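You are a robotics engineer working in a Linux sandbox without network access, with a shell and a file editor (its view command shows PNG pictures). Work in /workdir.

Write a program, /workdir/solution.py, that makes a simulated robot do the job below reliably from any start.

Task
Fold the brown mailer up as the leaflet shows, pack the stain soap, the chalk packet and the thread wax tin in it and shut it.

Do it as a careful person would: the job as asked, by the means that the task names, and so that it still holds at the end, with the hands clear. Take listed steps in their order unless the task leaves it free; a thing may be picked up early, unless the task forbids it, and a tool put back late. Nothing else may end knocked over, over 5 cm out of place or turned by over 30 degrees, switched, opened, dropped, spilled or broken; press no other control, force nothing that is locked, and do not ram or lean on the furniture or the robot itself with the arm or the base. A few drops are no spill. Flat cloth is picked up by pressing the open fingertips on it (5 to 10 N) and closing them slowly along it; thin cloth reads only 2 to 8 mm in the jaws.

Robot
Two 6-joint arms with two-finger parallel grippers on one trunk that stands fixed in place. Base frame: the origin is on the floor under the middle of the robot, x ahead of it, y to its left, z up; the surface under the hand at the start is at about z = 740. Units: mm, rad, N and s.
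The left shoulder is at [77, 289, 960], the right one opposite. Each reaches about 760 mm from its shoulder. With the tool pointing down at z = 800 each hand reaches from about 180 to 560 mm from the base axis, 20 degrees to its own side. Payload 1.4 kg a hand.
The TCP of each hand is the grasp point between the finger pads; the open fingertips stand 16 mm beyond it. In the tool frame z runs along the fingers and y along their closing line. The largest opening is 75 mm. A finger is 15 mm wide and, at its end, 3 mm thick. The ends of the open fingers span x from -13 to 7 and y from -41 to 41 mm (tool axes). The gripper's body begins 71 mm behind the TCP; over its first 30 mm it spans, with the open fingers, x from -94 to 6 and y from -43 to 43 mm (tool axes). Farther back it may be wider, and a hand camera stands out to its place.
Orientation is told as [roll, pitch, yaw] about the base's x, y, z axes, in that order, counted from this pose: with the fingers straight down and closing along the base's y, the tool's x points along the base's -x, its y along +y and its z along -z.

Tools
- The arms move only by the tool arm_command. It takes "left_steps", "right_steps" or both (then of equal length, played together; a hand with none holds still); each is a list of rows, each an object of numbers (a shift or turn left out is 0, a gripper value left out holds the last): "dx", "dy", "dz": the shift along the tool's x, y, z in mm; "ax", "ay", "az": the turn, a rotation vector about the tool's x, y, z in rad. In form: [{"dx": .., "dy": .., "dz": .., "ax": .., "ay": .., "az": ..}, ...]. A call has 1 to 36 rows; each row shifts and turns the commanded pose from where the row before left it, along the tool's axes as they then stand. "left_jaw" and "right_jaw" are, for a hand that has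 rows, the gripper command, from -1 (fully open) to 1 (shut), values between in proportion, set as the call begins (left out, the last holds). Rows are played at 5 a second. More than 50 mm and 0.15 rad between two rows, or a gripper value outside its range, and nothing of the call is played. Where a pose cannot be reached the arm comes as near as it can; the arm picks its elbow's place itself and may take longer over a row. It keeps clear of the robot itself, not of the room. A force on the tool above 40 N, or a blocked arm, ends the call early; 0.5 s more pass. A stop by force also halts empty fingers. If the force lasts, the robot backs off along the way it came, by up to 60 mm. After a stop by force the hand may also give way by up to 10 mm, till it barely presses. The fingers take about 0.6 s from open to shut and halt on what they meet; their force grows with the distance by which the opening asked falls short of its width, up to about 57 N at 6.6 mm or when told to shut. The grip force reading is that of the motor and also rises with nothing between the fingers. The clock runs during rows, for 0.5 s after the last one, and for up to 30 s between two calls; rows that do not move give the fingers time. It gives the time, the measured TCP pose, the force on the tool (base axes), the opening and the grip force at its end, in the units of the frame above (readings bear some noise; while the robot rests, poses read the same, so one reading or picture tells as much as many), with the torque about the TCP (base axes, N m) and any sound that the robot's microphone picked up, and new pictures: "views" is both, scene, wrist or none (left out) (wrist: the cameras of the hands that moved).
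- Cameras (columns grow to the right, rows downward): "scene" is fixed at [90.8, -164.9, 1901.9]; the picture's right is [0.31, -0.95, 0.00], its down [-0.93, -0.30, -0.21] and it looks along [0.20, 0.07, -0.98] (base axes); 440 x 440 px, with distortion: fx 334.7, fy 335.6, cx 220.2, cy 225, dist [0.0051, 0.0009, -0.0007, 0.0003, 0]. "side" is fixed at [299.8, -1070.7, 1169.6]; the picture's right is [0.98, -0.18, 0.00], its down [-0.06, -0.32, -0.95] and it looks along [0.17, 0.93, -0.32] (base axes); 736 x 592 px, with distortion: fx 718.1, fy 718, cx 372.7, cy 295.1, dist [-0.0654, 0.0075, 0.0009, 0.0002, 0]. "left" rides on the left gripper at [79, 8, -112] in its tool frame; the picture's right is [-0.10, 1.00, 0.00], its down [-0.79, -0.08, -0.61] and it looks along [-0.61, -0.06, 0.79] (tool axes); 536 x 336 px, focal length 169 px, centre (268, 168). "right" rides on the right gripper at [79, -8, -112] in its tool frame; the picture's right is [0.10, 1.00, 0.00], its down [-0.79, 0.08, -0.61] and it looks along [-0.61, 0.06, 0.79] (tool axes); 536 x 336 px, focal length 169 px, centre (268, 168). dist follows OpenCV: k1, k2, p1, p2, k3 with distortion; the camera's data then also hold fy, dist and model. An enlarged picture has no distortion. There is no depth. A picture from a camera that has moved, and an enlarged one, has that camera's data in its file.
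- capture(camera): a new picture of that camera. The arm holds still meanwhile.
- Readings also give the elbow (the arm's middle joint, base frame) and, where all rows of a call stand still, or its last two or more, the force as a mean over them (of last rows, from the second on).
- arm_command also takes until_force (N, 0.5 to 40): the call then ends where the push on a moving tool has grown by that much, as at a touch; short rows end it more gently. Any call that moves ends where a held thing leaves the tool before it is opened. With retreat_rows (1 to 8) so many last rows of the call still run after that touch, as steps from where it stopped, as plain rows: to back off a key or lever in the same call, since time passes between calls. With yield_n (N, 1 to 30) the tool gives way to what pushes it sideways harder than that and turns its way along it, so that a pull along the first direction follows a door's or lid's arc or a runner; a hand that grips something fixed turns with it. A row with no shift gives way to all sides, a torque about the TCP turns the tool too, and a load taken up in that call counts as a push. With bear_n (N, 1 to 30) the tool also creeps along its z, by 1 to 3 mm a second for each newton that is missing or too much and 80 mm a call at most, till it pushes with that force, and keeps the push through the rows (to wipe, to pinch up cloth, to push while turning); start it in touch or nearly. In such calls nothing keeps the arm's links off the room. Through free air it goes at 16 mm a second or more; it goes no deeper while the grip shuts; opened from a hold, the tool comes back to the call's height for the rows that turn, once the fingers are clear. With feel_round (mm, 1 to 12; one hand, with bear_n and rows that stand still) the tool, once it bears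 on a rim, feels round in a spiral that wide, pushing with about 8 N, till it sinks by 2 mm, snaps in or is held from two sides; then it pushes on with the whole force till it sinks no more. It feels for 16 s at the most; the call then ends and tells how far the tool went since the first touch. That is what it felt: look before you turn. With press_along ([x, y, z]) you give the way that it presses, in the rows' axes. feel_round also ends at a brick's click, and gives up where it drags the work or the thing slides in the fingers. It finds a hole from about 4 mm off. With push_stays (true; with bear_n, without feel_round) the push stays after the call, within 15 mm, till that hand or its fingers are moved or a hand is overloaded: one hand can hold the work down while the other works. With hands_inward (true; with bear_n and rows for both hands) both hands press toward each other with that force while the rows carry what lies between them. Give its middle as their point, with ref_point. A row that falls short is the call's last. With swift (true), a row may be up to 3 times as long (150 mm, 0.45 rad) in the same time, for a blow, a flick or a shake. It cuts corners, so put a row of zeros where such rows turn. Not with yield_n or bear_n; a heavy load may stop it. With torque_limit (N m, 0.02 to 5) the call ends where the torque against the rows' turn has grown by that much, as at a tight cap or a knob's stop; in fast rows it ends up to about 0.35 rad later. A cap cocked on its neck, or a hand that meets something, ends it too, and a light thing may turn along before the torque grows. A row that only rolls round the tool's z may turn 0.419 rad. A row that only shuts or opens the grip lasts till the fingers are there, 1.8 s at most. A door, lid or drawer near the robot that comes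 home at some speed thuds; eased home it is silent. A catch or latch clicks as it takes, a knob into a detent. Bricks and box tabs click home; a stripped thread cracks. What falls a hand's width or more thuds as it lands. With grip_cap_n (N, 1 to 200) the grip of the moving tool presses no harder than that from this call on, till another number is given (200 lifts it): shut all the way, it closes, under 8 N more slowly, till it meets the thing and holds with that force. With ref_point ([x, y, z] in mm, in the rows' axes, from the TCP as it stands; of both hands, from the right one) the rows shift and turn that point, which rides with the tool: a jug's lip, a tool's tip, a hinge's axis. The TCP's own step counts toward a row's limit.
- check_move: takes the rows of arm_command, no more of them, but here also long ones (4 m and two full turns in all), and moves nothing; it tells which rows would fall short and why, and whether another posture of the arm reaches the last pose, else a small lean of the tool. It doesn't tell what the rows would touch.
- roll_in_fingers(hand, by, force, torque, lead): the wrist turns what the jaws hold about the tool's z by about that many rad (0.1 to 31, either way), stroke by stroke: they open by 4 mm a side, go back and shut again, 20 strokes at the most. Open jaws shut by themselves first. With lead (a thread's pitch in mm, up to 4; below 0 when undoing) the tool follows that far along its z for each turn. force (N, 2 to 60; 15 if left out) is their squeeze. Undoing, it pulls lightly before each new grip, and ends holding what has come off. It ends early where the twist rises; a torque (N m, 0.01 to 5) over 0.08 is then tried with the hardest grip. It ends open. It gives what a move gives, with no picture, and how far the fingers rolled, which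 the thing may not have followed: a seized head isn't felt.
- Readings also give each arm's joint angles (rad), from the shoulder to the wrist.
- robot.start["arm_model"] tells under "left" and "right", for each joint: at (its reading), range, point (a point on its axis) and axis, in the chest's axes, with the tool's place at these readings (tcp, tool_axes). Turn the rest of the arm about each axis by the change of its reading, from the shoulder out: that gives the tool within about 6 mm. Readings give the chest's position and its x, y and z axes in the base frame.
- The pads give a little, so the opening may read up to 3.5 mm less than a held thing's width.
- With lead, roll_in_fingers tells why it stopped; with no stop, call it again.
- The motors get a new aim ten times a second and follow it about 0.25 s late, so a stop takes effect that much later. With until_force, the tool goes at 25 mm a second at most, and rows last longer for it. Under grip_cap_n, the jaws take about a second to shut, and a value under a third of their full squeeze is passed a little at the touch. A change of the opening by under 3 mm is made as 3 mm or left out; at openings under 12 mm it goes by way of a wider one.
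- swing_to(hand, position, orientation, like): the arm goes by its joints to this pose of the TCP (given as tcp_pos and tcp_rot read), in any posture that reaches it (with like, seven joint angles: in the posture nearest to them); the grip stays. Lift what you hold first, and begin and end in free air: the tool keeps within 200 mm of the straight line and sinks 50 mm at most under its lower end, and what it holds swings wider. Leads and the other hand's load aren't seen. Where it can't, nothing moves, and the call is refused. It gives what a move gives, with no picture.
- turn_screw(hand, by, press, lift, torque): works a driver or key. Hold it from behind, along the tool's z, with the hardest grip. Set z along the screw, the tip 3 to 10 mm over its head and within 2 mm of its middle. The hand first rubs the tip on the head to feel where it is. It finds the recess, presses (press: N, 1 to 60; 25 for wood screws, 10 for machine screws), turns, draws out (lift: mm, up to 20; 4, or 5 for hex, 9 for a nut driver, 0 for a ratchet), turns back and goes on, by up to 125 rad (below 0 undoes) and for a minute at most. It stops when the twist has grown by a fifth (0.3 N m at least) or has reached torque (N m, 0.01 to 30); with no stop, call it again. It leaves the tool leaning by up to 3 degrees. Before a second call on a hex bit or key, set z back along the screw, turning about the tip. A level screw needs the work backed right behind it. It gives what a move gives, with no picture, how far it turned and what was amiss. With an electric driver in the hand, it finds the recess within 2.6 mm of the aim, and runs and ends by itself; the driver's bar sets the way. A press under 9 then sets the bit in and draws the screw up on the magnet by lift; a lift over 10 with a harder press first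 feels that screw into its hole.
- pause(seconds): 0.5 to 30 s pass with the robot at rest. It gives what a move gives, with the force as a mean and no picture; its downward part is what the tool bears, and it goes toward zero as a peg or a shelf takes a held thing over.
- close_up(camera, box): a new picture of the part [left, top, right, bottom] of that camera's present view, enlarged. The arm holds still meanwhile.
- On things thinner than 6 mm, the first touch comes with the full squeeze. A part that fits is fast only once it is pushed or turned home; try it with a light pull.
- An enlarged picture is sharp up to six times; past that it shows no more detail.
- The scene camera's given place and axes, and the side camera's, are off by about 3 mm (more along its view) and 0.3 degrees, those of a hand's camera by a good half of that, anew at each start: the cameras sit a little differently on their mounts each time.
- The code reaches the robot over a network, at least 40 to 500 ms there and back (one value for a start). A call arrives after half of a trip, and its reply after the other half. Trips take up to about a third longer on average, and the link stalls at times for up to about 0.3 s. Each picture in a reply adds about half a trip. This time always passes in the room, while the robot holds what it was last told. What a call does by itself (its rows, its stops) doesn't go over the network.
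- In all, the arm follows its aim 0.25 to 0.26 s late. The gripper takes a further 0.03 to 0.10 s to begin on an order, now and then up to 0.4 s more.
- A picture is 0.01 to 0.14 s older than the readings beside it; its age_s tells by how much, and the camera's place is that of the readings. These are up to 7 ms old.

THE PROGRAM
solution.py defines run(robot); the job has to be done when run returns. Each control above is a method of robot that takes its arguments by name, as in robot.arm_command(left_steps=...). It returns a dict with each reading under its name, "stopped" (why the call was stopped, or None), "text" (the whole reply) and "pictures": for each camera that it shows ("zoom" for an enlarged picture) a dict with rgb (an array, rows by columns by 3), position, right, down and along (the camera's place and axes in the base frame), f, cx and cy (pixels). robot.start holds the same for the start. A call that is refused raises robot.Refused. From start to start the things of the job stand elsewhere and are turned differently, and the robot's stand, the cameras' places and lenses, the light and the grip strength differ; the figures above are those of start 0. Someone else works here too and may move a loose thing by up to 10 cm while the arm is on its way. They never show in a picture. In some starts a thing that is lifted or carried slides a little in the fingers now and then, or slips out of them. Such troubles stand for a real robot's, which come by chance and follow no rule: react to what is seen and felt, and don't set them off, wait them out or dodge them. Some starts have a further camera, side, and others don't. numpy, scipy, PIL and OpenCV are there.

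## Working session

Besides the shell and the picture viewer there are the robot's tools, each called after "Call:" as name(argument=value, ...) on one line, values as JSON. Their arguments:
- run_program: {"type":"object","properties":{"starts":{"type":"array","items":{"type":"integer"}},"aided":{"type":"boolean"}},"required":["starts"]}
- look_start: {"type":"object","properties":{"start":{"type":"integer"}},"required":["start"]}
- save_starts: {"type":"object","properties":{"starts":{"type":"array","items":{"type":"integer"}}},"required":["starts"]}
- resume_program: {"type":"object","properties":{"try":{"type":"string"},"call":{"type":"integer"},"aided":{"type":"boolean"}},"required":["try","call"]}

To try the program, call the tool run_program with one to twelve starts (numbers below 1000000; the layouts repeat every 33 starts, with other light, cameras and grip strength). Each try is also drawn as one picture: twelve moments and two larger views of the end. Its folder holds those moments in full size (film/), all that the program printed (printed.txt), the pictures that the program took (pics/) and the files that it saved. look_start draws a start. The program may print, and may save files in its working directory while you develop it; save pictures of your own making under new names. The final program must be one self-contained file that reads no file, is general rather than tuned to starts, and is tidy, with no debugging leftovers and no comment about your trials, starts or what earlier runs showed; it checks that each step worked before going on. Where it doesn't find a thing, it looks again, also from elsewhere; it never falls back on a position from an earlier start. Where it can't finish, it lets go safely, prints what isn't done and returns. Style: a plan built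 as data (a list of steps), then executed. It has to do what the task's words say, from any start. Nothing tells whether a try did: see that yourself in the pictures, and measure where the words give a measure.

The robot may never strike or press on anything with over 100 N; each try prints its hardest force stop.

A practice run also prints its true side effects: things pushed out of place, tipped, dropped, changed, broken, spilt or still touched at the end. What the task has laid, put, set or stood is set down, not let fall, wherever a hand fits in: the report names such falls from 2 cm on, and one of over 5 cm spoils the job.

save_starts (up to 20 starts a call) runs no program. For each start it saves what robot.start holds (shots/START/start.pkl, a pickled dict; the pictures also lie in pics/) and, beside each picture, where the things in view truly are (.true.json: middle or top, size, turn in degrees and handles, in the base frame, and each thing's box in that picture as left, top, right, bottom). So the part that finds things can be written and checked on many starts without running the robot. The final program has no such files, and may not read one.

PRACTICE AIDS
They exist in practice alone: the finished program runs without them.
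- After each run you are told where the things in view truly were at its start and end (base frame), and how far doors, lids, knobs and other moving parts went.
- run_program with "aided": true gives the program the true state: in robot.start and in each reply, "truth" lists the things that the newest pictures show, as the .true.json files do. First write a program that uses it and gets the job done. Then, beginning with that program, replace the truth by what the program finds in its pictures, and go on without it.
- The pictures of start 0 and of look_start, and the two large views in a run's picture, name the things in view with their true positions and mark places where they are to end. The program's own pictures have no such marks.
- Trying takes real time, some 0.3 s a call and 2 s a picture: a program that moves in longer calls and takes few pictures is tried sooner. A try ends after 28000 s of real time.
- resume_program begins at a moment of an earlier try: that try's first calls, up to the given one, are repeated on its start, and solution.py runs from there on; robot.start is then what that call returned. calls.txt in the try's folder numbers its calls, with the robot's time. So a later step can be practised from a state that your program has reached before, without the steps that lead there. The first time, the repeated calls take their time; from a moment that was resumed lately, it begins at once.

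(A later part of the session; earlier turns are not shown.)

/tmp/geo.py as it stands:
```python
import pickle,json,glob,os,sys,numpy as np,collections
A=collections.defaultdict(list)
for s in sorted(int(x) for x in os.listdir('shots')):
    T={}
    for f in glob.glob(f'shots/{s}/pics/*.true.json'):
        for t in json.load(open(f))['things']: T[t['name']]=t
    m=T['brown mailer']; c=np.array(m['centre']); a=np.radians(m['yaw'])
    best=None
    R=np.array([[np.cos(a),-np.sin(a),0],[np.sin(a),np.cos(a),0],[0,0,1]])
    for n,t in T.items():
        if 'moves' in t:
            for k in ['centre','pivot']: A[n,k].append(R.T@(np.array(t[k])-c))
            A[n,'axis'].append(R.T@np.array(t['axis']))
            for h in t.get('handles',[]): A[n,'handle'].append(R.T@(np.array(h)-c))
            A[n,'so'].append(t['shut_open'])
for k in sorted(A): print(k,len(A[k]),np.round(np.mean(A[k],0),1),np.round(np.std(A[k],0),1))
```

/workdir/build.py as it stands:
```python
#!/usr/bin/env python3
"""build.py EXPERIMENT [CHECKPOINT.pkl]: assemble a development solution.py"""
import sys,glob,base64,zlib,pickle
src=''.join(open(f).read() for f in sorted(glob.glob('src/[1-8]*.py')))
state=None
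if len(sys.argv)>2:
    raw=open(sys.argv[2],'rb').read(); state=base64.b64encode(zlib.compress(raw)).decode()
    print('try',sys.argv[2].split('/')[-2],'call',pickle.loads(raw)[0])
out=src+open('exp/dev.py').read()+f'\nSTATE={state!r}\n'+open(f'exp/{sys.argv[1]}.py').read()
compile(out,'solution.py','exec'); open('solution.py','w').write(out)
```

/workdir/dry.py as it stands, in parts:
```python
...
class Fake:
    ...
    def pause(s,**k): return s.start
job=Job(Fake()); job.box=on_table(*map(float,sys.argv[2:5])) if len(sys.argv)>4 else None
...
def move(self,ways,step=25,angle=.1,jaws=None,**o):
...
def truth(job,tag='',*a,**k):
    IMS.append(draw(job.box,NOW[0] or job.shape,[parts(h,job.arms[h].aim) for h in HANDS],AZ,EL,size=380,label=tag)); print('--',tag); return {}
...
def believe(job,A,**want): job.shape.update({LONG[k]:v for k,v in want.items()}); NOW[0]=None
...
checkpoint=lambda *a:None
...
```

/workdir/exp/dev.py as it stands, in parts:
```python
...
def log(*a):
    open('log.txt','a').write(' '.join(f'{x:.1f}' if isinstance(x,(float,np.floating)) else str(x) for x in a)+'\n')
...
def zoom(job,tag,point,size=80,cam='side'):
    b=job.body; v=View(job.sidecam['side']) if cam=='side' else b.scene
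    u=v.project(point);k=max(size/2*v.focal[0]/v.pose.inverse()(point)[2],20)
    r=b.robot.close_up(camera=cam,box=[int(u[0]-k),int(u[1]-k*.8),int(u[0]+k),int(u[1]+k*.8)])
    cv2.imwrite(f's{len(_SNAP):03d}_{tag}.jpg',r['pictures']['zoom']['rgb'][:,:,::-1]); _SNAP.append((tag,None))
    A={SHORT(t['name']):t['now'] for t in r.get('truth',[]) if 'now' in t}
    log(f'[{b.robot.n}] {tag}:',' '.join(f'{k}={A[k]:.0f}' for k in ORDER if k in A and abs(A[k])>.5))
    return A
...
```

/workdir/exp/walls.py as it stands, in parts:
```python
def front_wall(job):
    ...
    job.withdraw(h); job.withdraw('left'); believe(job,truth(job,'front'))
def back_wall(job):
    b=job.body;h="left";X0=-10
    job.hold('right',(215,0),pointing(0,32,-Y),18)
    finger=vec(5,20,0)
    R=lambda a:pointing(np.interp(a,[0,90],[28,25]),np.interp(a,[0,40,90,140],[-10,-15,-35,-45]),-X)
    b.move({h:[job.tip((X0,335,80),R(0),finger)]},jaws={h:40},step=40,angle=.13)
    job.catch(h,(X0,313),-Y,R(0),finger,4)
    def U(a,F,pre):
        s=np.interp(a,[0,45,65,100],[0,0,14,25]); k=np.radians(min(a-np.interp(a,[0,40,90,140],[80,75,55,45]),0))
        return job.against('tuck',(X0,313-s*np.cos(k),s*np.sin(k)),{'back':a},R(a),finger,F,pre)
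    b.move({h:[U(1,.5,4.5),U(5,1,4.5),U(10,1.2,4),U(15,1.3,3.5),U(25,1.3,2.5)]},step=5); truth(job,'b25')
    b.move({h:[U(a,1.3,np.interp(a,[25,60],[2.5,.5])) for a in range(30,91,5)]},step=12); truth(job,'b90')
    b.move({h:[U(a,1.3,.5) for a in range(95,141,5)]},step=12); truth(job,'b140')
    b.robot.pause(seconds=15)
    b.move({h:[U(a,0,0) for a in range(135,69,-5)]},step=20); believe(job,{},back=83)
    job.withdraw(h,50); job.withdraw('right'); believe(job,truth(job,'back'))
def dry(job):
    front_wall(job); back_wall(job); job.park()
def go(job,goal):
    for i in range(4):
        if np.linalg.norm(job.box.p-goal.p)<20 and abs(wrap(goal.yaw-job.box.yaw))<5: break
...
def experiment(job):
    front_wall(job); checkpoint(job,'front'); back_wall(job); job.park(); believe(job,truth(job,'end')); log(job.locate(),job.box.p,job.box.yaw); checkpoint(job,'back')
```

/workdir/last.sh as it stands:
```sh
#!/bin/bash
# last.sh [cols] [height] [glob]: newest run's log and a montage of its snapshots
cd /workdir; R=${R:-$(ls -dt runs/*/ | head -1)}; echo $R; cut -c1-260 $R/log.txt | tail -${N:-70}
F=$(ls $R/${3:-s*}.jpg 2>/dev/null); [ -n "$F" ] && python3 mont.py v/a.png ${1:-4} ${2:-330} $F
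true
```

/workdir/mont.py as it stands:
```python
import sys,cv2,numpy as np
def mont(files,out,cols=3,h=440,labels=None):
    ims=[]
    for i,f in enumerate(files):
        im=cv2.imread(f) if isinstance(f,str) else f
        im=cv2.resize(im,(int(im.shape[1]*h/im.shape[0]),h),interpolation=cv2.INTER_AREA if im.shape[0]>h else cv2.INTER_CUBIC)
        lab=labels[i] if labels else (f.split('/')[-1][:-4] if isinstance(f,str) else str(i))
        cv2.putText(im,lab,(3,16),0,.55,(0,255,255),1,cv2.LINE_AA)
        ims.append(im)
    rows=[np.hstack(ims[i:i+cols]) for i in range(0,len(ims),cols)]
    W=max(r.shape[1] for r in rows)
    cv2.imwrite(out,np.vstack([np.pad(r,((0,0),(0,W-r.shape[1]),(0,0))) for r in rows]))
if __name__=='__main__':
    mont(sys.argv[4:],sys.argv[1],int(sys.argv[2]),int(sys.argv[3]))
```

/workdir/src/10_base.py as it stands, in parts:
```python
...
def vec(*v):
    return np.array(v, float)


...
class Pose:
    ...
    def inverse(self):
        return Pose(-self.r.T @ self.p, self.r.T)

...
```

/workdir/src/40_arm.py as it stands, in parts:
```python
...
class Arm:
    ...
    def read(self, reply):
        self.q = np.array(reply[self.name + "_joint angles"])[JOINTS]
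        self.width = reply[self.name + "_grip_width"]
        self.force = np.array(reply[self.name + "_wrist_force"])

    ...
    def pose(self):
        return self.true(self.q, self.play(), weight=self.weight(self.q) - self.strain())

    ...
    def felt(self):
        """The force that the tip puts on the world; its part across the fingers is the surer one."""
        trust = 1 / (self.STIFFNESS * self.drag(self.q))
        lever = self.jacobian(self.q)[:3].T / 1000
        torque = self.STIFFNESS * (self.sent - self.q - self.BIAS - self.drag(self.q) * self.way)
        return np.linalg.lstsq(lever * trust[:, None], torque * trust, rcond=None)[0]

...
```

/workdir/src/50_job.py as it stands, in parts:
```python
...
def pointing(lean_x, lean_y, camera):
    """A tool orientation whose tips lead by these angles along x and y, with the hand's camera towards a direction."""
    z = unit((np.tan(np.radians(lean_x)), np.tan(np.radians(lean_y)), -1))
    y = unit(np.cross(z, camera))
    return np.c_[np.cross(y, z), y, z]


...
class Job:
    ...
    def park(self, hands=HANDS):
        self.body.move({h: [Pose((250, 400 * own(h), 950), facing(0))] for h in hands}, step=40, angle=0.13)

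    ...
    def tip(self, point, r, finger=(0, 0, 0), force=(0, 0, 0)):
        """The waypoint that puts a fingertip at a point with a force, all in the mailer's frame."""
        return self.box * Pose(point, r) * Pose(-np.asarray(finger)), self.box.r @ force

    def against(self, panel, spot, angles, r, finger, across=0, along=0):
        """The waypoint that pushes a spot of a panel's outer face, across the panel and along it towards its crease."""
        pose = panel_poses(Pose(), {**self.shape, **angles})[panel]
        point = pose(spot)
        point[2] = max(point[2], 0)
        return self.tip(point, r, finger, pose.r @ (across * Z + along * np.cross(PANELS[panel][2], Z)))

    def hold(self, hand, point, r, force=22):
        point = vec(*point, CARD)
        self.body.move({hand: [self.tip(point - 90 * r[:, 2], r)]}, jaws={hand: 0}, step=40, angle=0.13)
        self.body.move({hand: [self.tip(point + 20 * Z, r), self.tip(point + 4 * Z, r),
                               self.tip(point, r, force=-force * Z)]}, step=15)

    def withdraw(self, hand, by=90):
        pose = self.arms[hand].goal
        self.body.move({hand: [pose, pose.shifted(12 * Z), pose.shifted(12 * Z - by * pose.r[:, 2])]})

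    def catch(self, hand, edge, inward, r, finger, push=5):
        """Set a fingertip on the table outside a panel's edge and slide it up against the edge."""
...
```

Call:
resume_program(try="029_start14", call=49, aided=true)

```text
start 14: the program ran to its end; ended at 249 s after 50 calls; force stops 0; side effects: none; picture: runs/030_start14/film.png
truly, at the start (base frame, mm): brown mailer middle [464.0, -52.0, 741.0], turned 4.0 degrees; stain soap middle [251.0, 278.0, 749.0], turned -108.0 degrees; brown mailer inside top [464.0, -48.0, 743.0], turned 4.0 degrees; chalk packet middle [346.0, 364.0, 748.0], turned -63.0 degrees; thread wax tin middle [315.0, -324.0, 748.0], turned 17.0 degrees; brown mailer left lid wing middle [334.0, 131.0, 741.0], turned to 0.0 degrees (shut 90.0, open 0.0); brown mailer left front ear middle [343.0, -154.0, 741.0], turned to -0.0 degrees (shut 90.0, open 0.0); brown mailer left back ear middle [331.0, 35.0, 741.0], turned to 0.0 degrees (shut 90.0, open 0.0); brown mailer left wall top middle [288.0, -63.0, 741.0], turned to 0.0 degrees (shut 90.0, open 0.0); brown mailer left outer wall middle [326.0, -60.0, 741.0], turned to 0.0 degrees (shut 90.0, open 0.0); brown mailer left inner wall middle [251.0, -65.0, 741.0], turned to 0.0 degrees (shut 90.0, open 0.0); brown mailer lid middle [452.0, 138.0, 741.0], turned to -0.0 degrees (shut 90.0, open 0.0); brown mailer tuck flap middle [446.0, 229.0, 741.0], turned to -0.0 degrees (shut 90.0, open 0.0); brown mailer back wall middle [458.0, 44.0, 741.0], turned to -0.0 degrees (shut 90.0, open 0.0); brown mailer front wall middle [470.0, -147.0, 741.0], turned to 0.0 degrees (shut 90.0, open 0.0); brown mailer right lid wing middle [570.0, 146.0, 741.0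], turned to 0.0 degrees (shut 90.0, open 0.0)
truly, at the end (base frame, mm): brown mailer middle [382.0, -23.0, 742.0], turned -27.0 degrees; stain soap middle [251.0, 278.0, 749.0], turned -108.0 degrees; brown mailer inside top [384.0, -19.0, 743.0], turned -27.0 degrees; chalk packet middle [346.0, 364.0, 748.0], turned -63.0 degrees; thread wax tin middle [315.0, -324.0, 748.0], turned 17.0 degrees; brown mailer left lid wing middle [364.0, 201.0, 742.0], turned to 0.1 degrees (shut 90.0, open 0.0); brown mailer left back ear middle [311.0, 120.0, 742.0], turned to 0.1 degrees (shut 90.0, open 0.0); brown mailer tuck flap middle [510.0, 228.0, 742.0], turned to 1.0 degrees (shut 90.0, open 0.0); brown mailer front wall middle [351.0, -83.0, 775.0], turned to 80.2 degrees (shut 90.0, open 0.0); brown mailer right front ear middle [465.0, -141.0, 774.0], turned to -1.0 degrees (shut 90.0, open 0.0); brown mailer left inner wall middle [192.0, 74.0, 742.0], turned to 0.0 degrees (shut 90.0, open 0.0); brown mailer lid middle [468.0, 147.0, 742.0], turned to -0.1 degrees (shut 90.0, open 0.0); brown mailer left wall top middle [225.0, 57.0, 742.0], turned to 0.0 degrees (shut 90.0, open 0.0); brown mailer left front ear middle [237.0, -25.0, 774.0], turned to -1.0 degrees (shut 90.0, open 0.0); brown mailer left outer wall middle [259.0, 40.0, 742.0], turned to 0.1 degrees (shut 90.0, open 0.0); brown mailer back wall middle [425.0, 63.0, 742.0], turned to 0.1 degrees (shut 90.0, open 0.0)
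truly, parts that move: brown mailer left lid wing turns from 90 (shut) to 0 (open) degrees: 0 at the start, 0 to 0.3 on the way, 0.1 at the end; brown mailer left front ear turns from 90 (shut) to 0 (open) degrees: -0 at the start, -1 to 0.2 on the way, -1 at the end; brown mailer left back ear turns from 90 (shut) to 0 (open) degrees: 0 at the start, 0 to 0.1 on the way, 0.1 at the end; brown mailer left wall top turns from 90 (shut) to 0 (open) degrees: 0 at the start, 0 to 0 on the way, 0 at the end; brown mailer left outer wall turns from 90 (shut) to 0 (open) degrees: 0 at the start, 0 to 0.1 on the way, 0.1 at the end; brown mailer left inner wall turns from 90 (shut) to 0 (open) degrees: 0 at the start, 0 to 0 on the way, 0 at the end; brown mailer lid turns from 90 (shut) to 0 (open) degrees: -0 at the start, -0.2 to 0.1 on the way, -0.1 at the end; brown mailer tuck flap turns from 90 (shut) to 0 (open) degrees: -0 at the start, -0 to 1.1 on the way, 1 at the end
```

```bash
cd /workdir && ./last.sh 4 330
```

```text
runs/030_start14/
  land [  47.1 -137.8    0.8] catch [  47.8 -130.9    0.4] felt [-0.   4.8 -4.1]
[59] set: front=6 | ? Linner,Rtop,Rinner,Rwing,tuck | ([382.0, -20.0, 741.0], -28.0, 0)
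[62] at85: front=87 | ? Linner,Rinner,Lwing,Rwing,tuck | ([382.0, -20.0, 741.0], -28.0, 0)
[68] at150: front=138 Rfe=-4 | ? Lfe,Louter,Ltop,Linner,Rinner | ([382.0, -20.0, 741.0], -28.0, 0)
[74] front: front=80 Rfe=-1 | ? Lfe,Linner,Router,Rtop,Rinner | ([383.0, -21.0, 742.0], -28.0, 0)
checkpoint front at call 74
  land [-12.  323.8   1.1] catch [-12.7 318.5   1.1] felt [ 0.4 -4.8 -5.7]
[83] b25: front=80 Rfe=-1 Router=-1 Rinner=1 tuck=1 | ? Lfe,Lbe,Louter,Ltop,Linner | ([381.0, -23.0, 742.0], -27.0, 0)
[86] b90: front=80 Lfe=-1 Rfe=-1 Rinner=1 | ? Louter,Ltop,Linner,Lwing,tuck | ([381.0, -23.0, 742.0], -27.0, 0)
[89] b140: front=80 Lfe=-1 Rfe=-1 Rinner=1 | ? Lbe,Linner,lid,Lwing,tuck | ([382.0, -23.0, 742.0], -27.0, 0)
[95] back: front=80 Rfe=-1 | ? Lfe,Lbe,Louter,Ltop,Linner,tuck | ([382.0, -23.0, 742.0], -27.0, 0)
[98] end: front=80 Lfe=-1 Rfe=-1 tuck=1 | ? Rbe,Router,Rtop,Rinner,Rwing | ([382.0, -23.0, 742.0], -27.0, 0)
0.8 [378.4 -22.9 740. ] -27.0
checkpoint back at call 99
```

View /workdir/v/a.png

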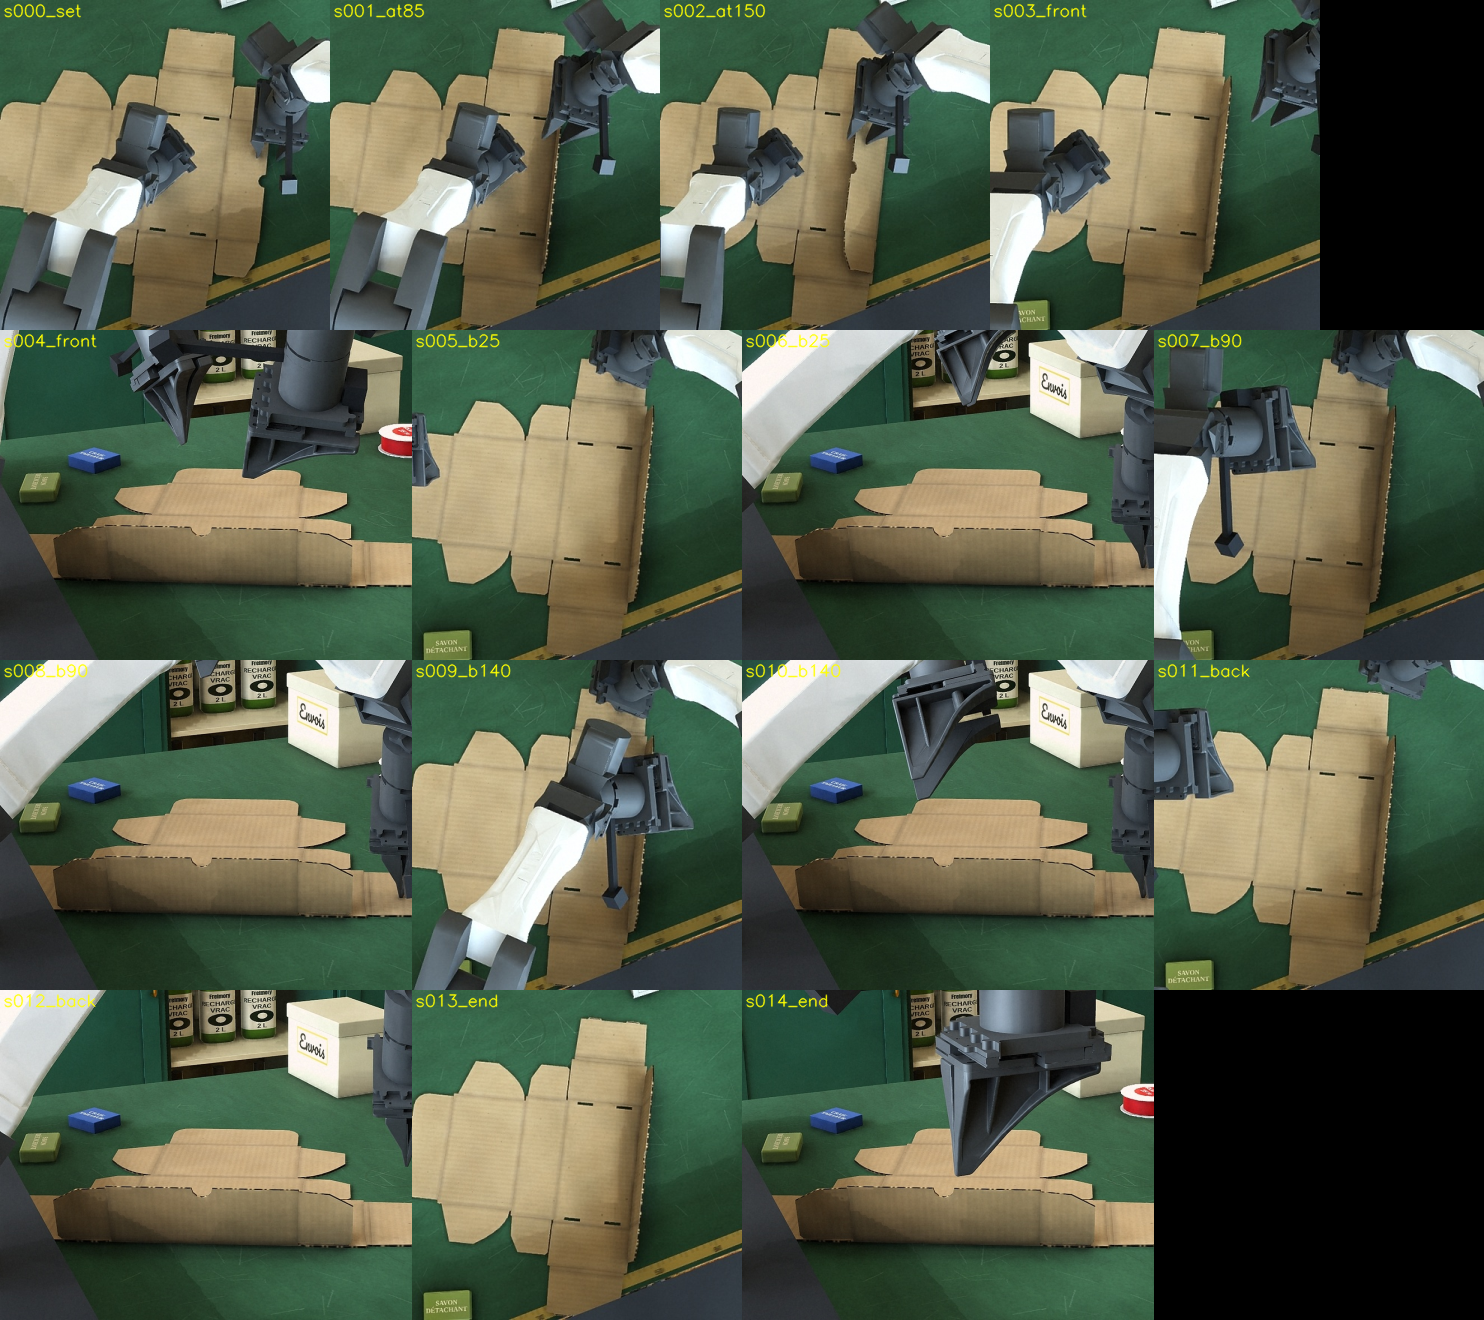

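```bash
cd /workdir && cat > exp/e11.py <<'E'
def experiment(job):
    b=job.body;h="left";X0=-10
    job.hold('right',(215,0),pointing(0,32,-Y),18)
    finger=vec(5,20,0)
    R=lambda a:pointing(np.interp(a,[0,90],[28,25]),np.interp(a,[0,40,90,140],[-10,-15,-35,-45]),-X)
    b.move({h:[job.tip((X0,335,80),R(0),finger)]},jaws={h:40},step=40,angle=.13)
    job.catch(h,(X0,313),-Y,R(0),finger,4)
    def tell(t):
        a=job.arms[h]; log('  ',job.box.inverse()(a.pose()(finger)),job.box.r.T@a.felt()); zoom(job,t,job.box((X0,305,15)),100)
        truth(job,t,cams=('left',),side=False)
    tell('caught')
    def U(a,F,pre):
        return job.against('tuck',(X0,313,0),{'back':a},R(a),finger,F,pre)
    for a,F,pre in ((0,-2,6),(.3,0,6),(1,.5,6),(2,1,6),(5,1,6)):
        b.move({h:[U(a,F,pre)]},step=2); tell(f'a{a}')
E
./build.py e11 runs/030_start14/ck_front.pkl
```

```text
try 030_start14 call 74
```

Call:
resume_program(try="030_start14", call=74, aided=true)

```text
start 14: the program ran to its end; ended at 210 s after 23 calls; force stops 0; side effects: order box flap is still touched; order box right inner is still touched; picture: runs/031_start14/film.png
truly, at the start (base frame, mm): brown mailer middle [464.0, -52.0, 741.0], turned 4.0 degrees; stain soap middle [251.0, 278.0, 749.0], turned -108.0 degrees; brown mailer inside top [464.0, -48.0, 743.0], turned 4.0 degrees; chalk packet middle [346.0, 364.0, 748.0], turned -63.0 degrees; thread wax tin middle [315.0, -324.0, 748.0], turned 17.0 degrees; brown mailer left lid wing middle [334.0, 131.0, 741.0], turned to 0.0 degrees (shut 90.0, open 0.0); brown mailer left front ear middle [343.0, -154.0, 741.0], turned to -0.0 degrees (shut 90.0, open 0.0); brown mailer left back ear middle [331.0,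 35.0, 741.0], turned to 0.0 degrees (shut 90.0, open 0.0); brown mailer left wall top middle [288.0, -63.0, 741.0], turned to 0.0 degrees (shut 90.0, open 0.0); brown mailer left outer wall middle [326.0, -60.0, 741.0], turned to 0.0 degrees (shut 90.0, open 0.0); brown mailer left inner wall middle [251.0, -65.0, 741.0], turned to 0.0 degrees (shut 90.0, open 0.0); brown mailer lid middle [452.0, 138.0, 741.0], turned to -0.0 degrees (shut 90.0, open 0.0); brown mailer tuck flap middle [446.0, 229.0, 741.0], turned to -0.0 degrees (shut 90.0, open 0.0); brown mailer back wall middle [458.0, 44.0, 741.0], turned to -0.0 degrees (shut 90.0, open 0.0); brown mailer front wall middle [470.0, -147.0, 741.0], turned to 0.0 degrees (shut 90.0, open 0.0); brown mailer right lid wing middle [570.0, 146.0, 741.0], turned to 0.0 degrees (shut 90.0, open 0.0)
truly, at the end (base frame, mm): brown mailer middle [379.0, -29.0, 742.0], turned -25.0 degrees; stain soap middle [251.0, 278.0, 749.0], turned -108.0 degrees; brown mailer inside top [380.0, -25.0, 743.0], turned -25.0 degrees; chalk packet middle [346.0, 364.0, 748.0], turned -63.0 degrees; thread wax tin middle [315.0, -324.0, 748.0], turned 17.0 degrees; brown mailer right inner wall middle [571.0, -120.0, 741.0], turned to 0.7 degrees (shut 90.0, open 0.0); brown mailer tuck flap middle [499.0, 225.0, 755.0], turned to 0.2 degrees (shut 90.0, open 0.0); brown mailer right wall top middle [537.0, -104.0, 741.0], turned to -0.6 degrees (shut 90.0, open 0.0); brown mailer right outer wall middle [503.0, -88.0, 742.0], turned to -0.0 degrees (shut 90.0, open 0.0); brown mailer right front ear middle [465.0, -145.0, 774.0], turned to -1.0 degrees (shut 90.0, open 0.0); brown mailer lid middle [460.0, 143.0, 748.0], turned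 to 2.1 degrees (shut 90.0, open 0.0); brown mailer right back ear middle [534.0, 2.0, 743.0], turned to 0.1 degrees (shut 90.0, open 0.0); brown mailer left lid wing middle [354.0, 194.0, 748.0], turned to 0.2 degrees (shut 90.0, open 0.0); brown mailer right lid wing middle [567.0, 93.0, 748.0], turned to 0.2 degrees (shut 90.0, open 0.0); brown mailer back wall middle [420.0, 58.0, 743.0], turned to 1.9 degrees (shut 90.0, open 0.0); brown mailer front wall middle [350.0, -90.0, 775.0], turned to 80.2 degrees (shut 90.0, open 0.0)
truly, parts that move: brown mailer left lid wing turns from 90 (shut) to 0 (open) degrees: 0 at the start, 0 to 0.3 on the way, 0.2 at the end; brown mailer left front ear turns from 90 (shut) to 0 (open) degrees: -0 at the start, -0 to 0.2 on the way, 0.2 at the end; brown mailer left back ear turns from 90 (shut) to 0 (open) degrees: 0 at the start, 0 to 0.1 on the way, 0.1 at the end; brown mailer left wall top turns from 90 (shut) to 0 (open) degrees: 0 at the start, 0 to 0 on the way, -0 at the end; brown mailer left outer wall turns from 90 (shut) to 0 (open) degrees: 0 at the start, 0 to 0 on the way, 0 at the end; brown mailer left inner wall turns from 90 (shut) to 0 (open) degrees: 0 at the start, 0 to 0 on the way, 0 at the end; brown mailer lid turns from 90 (shut) to 0 (open) degrees: -0 at the start, -0 to 2.1 on the way, 2.1 at the end; brown mailer tuck flap turns from 90 (shut) to 0 (open) degrees: -0 at the start, -0 to 0.2 on the way, 0.2 at the end
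```

```bash
cd /workdir && ./last.sh 4 300
```

```text
runs/031_start14/
  land [-11.8 323.5   1. ] catch [-12.8 317.    1. ] felt [ 0.1 -4.5 -4.8]
   [-12.8 317.    1. ] [ 0.1 -4.5 -4.8]
[81] caught: front=80 Rfe=-1
[82] caught: front=80 Rfe=-1 | ? Lfe,Lbe,Louter,Ltop,Linner | ([383.0, -21.0, 742.0], -28.0, 0)
   [-16.4 312.3   0.7] [ 0.8 -6.  -3.1]
[84] a0: front=80 Rfe=-1 Rinner=1
[85] a0: front=80 Rfe=-1 Rinner=1 | ? Lfe,Lbe,Louter,Ltop,Linner | ([381.0, -23.0, 742.0], -27.0, 0)
   [-19.2 310.6   0.4] [ 1.5 -5.8 -1.6]
[87] a0.3: front=80 Rfe=-1 Rtop=-1 Rinner=1
[88] a0.3: front=80 Rfe=-1 Rtop=-1 Rinner=1 | ? Lfe,Lbe,Louter,Ltop,Linner | ([380.0, -25.0, 742.0], -26.0, 0)
   [-23.6 306.8   0.4] [ 1.8 -5.3 -0.6]
[90] a1: front=80 Rfe=-1 Rtop=-1 Rinner=1
[91] a1: front=80 Rfe=-1 Rtop=-1 Rinner=1 | ? Lfe,Lbe,Louter,Ltop,Linner | ([379.0, -27.0, 742.0], -26.0, 0)
   [-24.5 306.3   2.9] [ 1.7 -5.3  0.4]
[93] a2: front=80 Rfe=-1 Rtop=-1 Rinner=1
[94] a2: front=80 Rfe=-1 Rtop=-1 Rinner=1 | ? Lfe,Lbe,Louter,Ltop,Linner | ([379.0, -28.0, 742.0], -26.0, 0)
   [-25.3 305.5  15.6] [ 1.2 -5.4  1.1]
[96] a5: front=80 back=2 Rfe=-1 Rtop=-1 Rinner=1 lid=2
[97] a5: front=80 back=2 Rfe=-1 Rtop=-1 Rinner=1 lid=2 | ? Lfe,Lbe,Louter,Ltop,Linner | ([379.0, -29.0, 742.0], -25.0, 0)
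```

View /workdir/v/a.png

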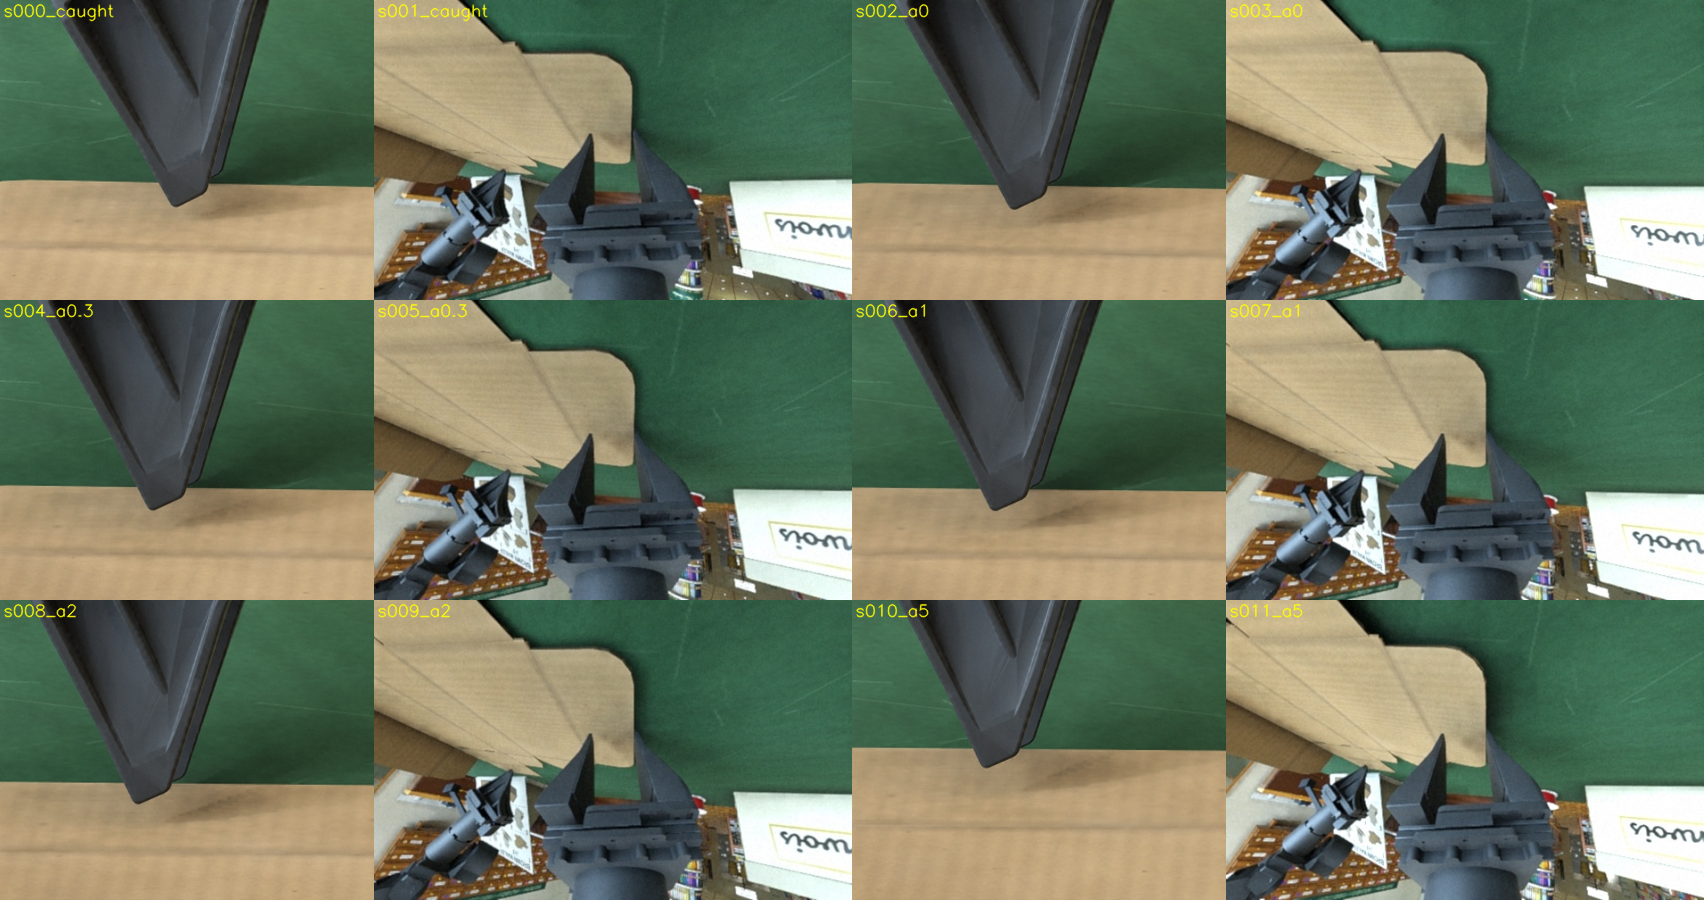

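```bash
cd /workdir && python3 - <<'E'
s=open('exp/walls.py').read()
a=s.index('def back_wall');b=s.index('def dry')
s=s[:a]+'''def back_wall(job):
    b=job.body;h="left";X0=-10
    job.hold('right',(0,-12),pointing(0,25,-Y),25)
    finger=vec(5,20,0)
    R=lambda a:pointing(np.interp(a,[0,90],[28,25]),np.interp(a,[0,40,90,140],[-10,-15,-35,-45]),-X)
    b.move({h:[job.tip((X0,335,80),R(0),finger)]},jaws={h:40},step=40,angle=.13)
    job.catch(h,(X0,313),-Y,R(0),finger,5)
    def U(a,F,pre,s=None):
        s=np.interp(a,[0,45,65,100],[0,0,14,25]) if s is None else s; k=np.radians(min(a-np.interp(a,[0,40,90,140],[80,75,55,45]),0))
        return job.against('tuck',(X0,313-s*np.cos(k),s*np.sin(k)),{'back':a},R(a),finger,F,pre)
    b.move({h:[U(0,-4,8),U(0,-1,8)]})
    b.move({h:[U(1,.5,7),U(5,1,7),U(10,1.2,6),U(15,1.3,5),U(25,1.3,3.5)]},step=5); truth(job,'b25')
    b.move({h:[U(a,1.3,np.interp(a,[25,60],[3.5,.5])) for a in range(30,96,5)]},step=12); truth(job,'b95')
    b.move({h:[U(a,0,0,25) for a in range(90,39,-5)]},step=20); believe(job,truth(job,'rel'),back=48)
    job.withdraw('right',70); job.hold('right',(215,0),pointing(0,32,-Y),22)
    b.move({h:[U(a,1.3,.5,25) for a in range(50,141,5)]},step=12); truth(job,'b140')
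    b.robot.pause(seconds=15)
    b.move({h:[U(a,0,0,25) for a in range(135,69,-5)]},step=20); believe(job,{},back=83)
    job.withdraw(h,50); job.withdraw('right'); believe(job,truth(job,'back'))
'''+s[b:]
s=s.replace('''    front_wall(job); checkpoint(job,'front'); back_wall(job); job.park(); believe''','''    back_wall(job); job.park(); believe''')
open('exp/walls.py','w').write(s)
E
./dry.py walls 378 -22 -28 2>&1 | tail -28; ./build.py walls runs/030_start14/ck_front.pkl
```

```text
-- at150
          r arms 106 body 137 J 60 | l:f+/back=0 l:f-/back=0 r:f-/front=0
          r arms 163 body 137 J 40 | l:f+/back=0 l:f-/back=0 r:f-/front=0
          l arms 178 body 156 J 55 | l:f+/back=0 l:f-/back=0
-- front
          r arms 88 body 122 J 42 | 
          r arms 62 body 122 J 56 | r:f+/floor=0 r:f-/floor=0
          l arms 112 body 122 J 56 | 
          l arms 254 body 122 J 59 | l:f+/tuck=7
          l arms 256 body 122 J 67 | l:f+/tuck=5 l:f-/tuck=4
          l arms 227 body 122 J 63 | l:f+/tuck=0 l:f-/tuck=3
          l arms 211 body 122 J 59 | l:f+/tuck=0 l:f-/tuck=3
          l arms 210 body 122 J 49 | l:f+/tuck=0 l:f-/tuck=5
-- b25
          l arms 69 body 122 J 31 | l:f+/tuck=0 r:j5/tuck=0 r:f+/lid=6 r:f-/lid=6 r:j5/lid=6
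-- b95
          l arms 90 body 122 J 34 | l:f+/tuck=0
-- rel
          r arms 159 body 148 J 58 | r:f+/floor=0 r:f-/floor=0
          r arms 199 body 179 J 53 | 
          r arms 251 body 224 J 53 | r:f+/Rinner=0 r:f-/Rinner=0
          l arms 58 body 95 J 33 | l:f-/tuck=0 r:f+/Rinner=0 r:f-/Rinner=0 l:f+/tuck=0
-- b140
          l arms 64 body 109 J 34 | l:f+/tuck=0 r:f+/Rinner=0 r:f-/Rinner=0
          l arms 231 body 214 J 21 | l:f+/tuck=0 r:f+/Rinner=0 r:f-/Rinner=0
          r arms 254 body 239 J 51 | r:f+/Rinner=0 r:f-/Rinner=0
-- back
          lr arms 293 body 114 J 14 | 
try 030_start14 call 74
```

```bash
cd /workdir && sed -i "s/for a in range(30,96,5)\]},step=12); truth(job,'b95')/for a in range(30,81,5)]},step=12); truth(job,'b80')/; s/U(a,0,0,25) for a in range(90,39,-5)/U(a,0,0,25) for a in range(80,29,-5)/; s/back=48/back=40/; s/U(a,1.3,.5,25) for a in range(50,141,5)/U(a,1.3,.5,25) for a in range(40,141,5)/" exp/walls.py && ./dry.py walls 378 -22 -28 2>&1 | tail -12; ./build.py walls runs/030_start14/ck_front.pkl
```

```text
          l arms 108 body 122 J 34 | l:f+/tuck=0 l:f-/tuck=6
-- rel
          r arms 184 body 148 J 58 | r:f+/floor=0 r:f-/floor=0
          r arms 222 body 179 J 53 | 
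          r arms 265 body 230 J 53 | r:f+/Rinner=0 r:f-/Rinner=0
          l arms 58 body 95 J 33 | l:f-/tuck=0 r:f+/Rinner=0 r:f-/Rinner=0 l:f+/tuck=0
-- b140
          l arms 64 body 109 J 34 | l:f+/tuck=0 r:f+/Rinner=0 r:f-/Rinner=0
          l arms 231 body 214 J 21 | l:f+/tuck=0 r:f+/Rinner=0 r:f-/Rinner=0
          r arms 254 body 239 J 51 | r:f+/Rinner=0 r:f-/Rinner=0
-- back
          lr arms 293 body 114 J 14 | 
try 030_start14 call 74
```

Call:
resume_program(try="030_start14", call=74, aided=true)

```text
start 14: the program ran to its end; ended at 270 s after 33 calls; force stops 0; side effects: none; picture: runs/032_start14/film.png
truly, at the start (base frame, mm): brown mailer middle [464.0, -52.0, 741.0], turned 4.0 degrees; stain soap middle [251.0, 278.0, 749.0], turned -108.0 degrees; brown mailer inside top [464.0, -48.0, 743.0], turned 4.0 degrees; chalk packet middle [346.0, 364.0, 748.0], turned -63.0 degrees; thread wax tin middle [315.0, -324.0, 748.0], turned 17.0 degrees; brown mailer left lid wing middle [334.0, 131.0, 741.0], turned to 0.0 degrees (shut 90.0, open 0.0); brown mailer left front ear middle [343.0, -154.0, 741.0], turned to -0.0 degrees (shut 90.0, open 0.0); brown mailer left back ear middle [331.0, 35.0, 741.0], turned to 0.0 degrees (shut 90.0, open 0.0); brown mailer left wall top middle [288.0, -63.0, 741.0], turned to 0.0 degrees (shut 90.0, open 0.0); brown mailer left outer wall middle [326.0, -60.0, 741.0], turned to 0.0 degrees (shut 90.0, open 0.0); brown mailer left inner wall middle [251.0, -65.0, 741.0], turned to 0.0 degrees (shut 90.0, open 0.0); brown mailer lid middle [452.0, 138.0, 741.0], turned to -0.0 degrees (shut 90.0, open 0.0); brown mailer tuck flap middle [446.0, 229.0, 741.0], turned to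 -0.0 degrees (shut 90.0, open 0.0); brown mailer back wall middle [458.0, 44.0, 741.0], turned to -0.0 degrees (shut 90.0, open 0.0); brown mailer front wall middle [470.0, -147.0, 741.0], turned to 0.0 degrees (shut 90.0, open 0.0); brown mailer right lid wing middle [570.0, 146.0, 741.0], turned to 0.0 degrees (shut 90.0, open 0.0)
truly, at the end (base frame, mm): brown mailer middle [383.0, -21.0, 742.0], turned -28.0 degrees; stain soap middle [251.0, 278.0, 749.0], turned -108.0 degrees; brown mailer inside top [385.0, -17.0, 743.0], turned -28.0 degrees; chalk packet middle [346.0, 364.0, 748.0], turned -63.0 degrees; thread wax tin middle [315.0, -324.0, 748.0], turned 17.0 degrees; brown mailer left lid wing middle [367.0, 203.0, 742.0], turned to 0.1 degrees (shut 90.0, open 0.0); brown mailer left back ear middle [314.0, 122.0, 742.0], turned to 0.1 degrees (shut 90.0, open 0.0); brown mailer tuck flap middle [513.0, 229.0, 742.0], turned to 0.9 degrees (shut 90.0, open 0.0); brown mailer front wall middle [352.0, -80.0, 775.0], turned to 80.2 degrees (shut 90.0, open 0.0); brown mailer right front ear middle [465.0, -140.0, 774.0], turned to -1.0 degrees (shut 90.0, open 0.0); brown mailer left inner wall middle [194.0, 78.0, 742.0], turned to -0.0 degrees (shut 90.0, open 0.0); brown mailer lid middle [471.0, 148.0, 742.0], turned to -0.8 degrees (shut 90.0, open 0.0); brown mailer left wall top middle [227.0, 61.0, 742.0], turned to -0.0 degrees (shut 90.0, open 0.0); brown mailer left outer wall middle [261.0, 43.0, 742.0], turned to 0.0 degrees (shut 90.0, open 0.0); brown mailer left front ear middle [239.0, -21.0, 774.0], turned to -1.0 degrees (shut 90.0, open 0.0); brown mailer back wall middle [428.0, 65.0, 742.0], turned to 0.5 degrees (shut 90.0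, open 0.0)
truly, parts that move: brown mailer left lid wing turns from 90 (shut) to 0 (open) degrees: 0 at the start, 0 to 0.3 on the way, 0.1 at the end; brown mailer left front ear turns from 90 (shut) to 0 (open) degrees: -0 at the start, -1.1 to -0 on the way, -1 at the end; brown mailer left back ear turns from 90 (shut) to 0 (open) degrees: 0 at the start, 0 to 0.1 on the way, 0.1 at the end; brown mailer left wall top turns from 90 (shut) to 0 (open) degrees: 0 at the start, 0 to 0 on the way, -0 at the end; brown mailer left outer wall turns from 90 (shut) to 0 (open) degrees: 0 at the start, 0 to 0 on the way, 0 at the end; brown mailer left inner wall turns from 90 (shut) to 0 (open) degrees: 0 at the start, 0 to 0 on the way, -0 at the end; brown mailer lid turns from 90 (shut) to 0 (open) degrees: -0 at the start, -1 to 13.2 on the way, -0.8 at the end; brown mailer tuck flap turns from 90 (shut) to 0 (open) degrees: -0 at the start, -0 to 4.5 on the way, 0.9 at the end
```

```bash
cd /workdir && ./last.sh 4 300
```

```text
runs/032_start14/
  land [-13.3 322.7   1.2] catch [-14.  314.7   1.1] felt [-0.1 -5.2 -4.8]
[84] b25: front=80 back=14 Lfe=-1 Rfe=-1 lid=13 tuck=4 | ? Ltop,Linner,Rtop,Rinner,Rwing | ([383.0, -21.0, 741.0], -28.0, 0)
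[87] b80: front=80 back=1 Lfe=-1 Rfe=-1 | ? Rinner,lid,Lwing,Rwing,tuck | ([383.0, -21.0, 741.0], -28.0, 0)
[90] rel: front=80 back=1 Lfe=-1 Rfe=-1 lid=-1 tuck=1 | ? Ltop,Linner,Rtop,Rinner,Rwing | ([383.0, -21.0, 741.0], -28.0, 0)
[97] b140: front=80 back=1 Lfe=-1 Rfe=-1 | ? Lbe,Linner,lid,Lwing,tuck | ([383.0, -21.0, 742.0], -28.0, 0)
[103] back: front=80 Rfe=-1 lid=-1 | ? Lfe,Lbe,Louter,Ltop,Linner,tuck | ([383.0, -21.0, 742.0], -28.0, 0)
[106] end: front=80 Lfe=-1 Rfe=-1 lid=-1 tuck=1 | ? Rbe,Router,Rtop,Rinner,Rwing | ([383.0, -21.0, 742.0], -28.0, 0)
0.8 [379.7 -20.7 740. ] -27.6
checkpoint back at call 107
```

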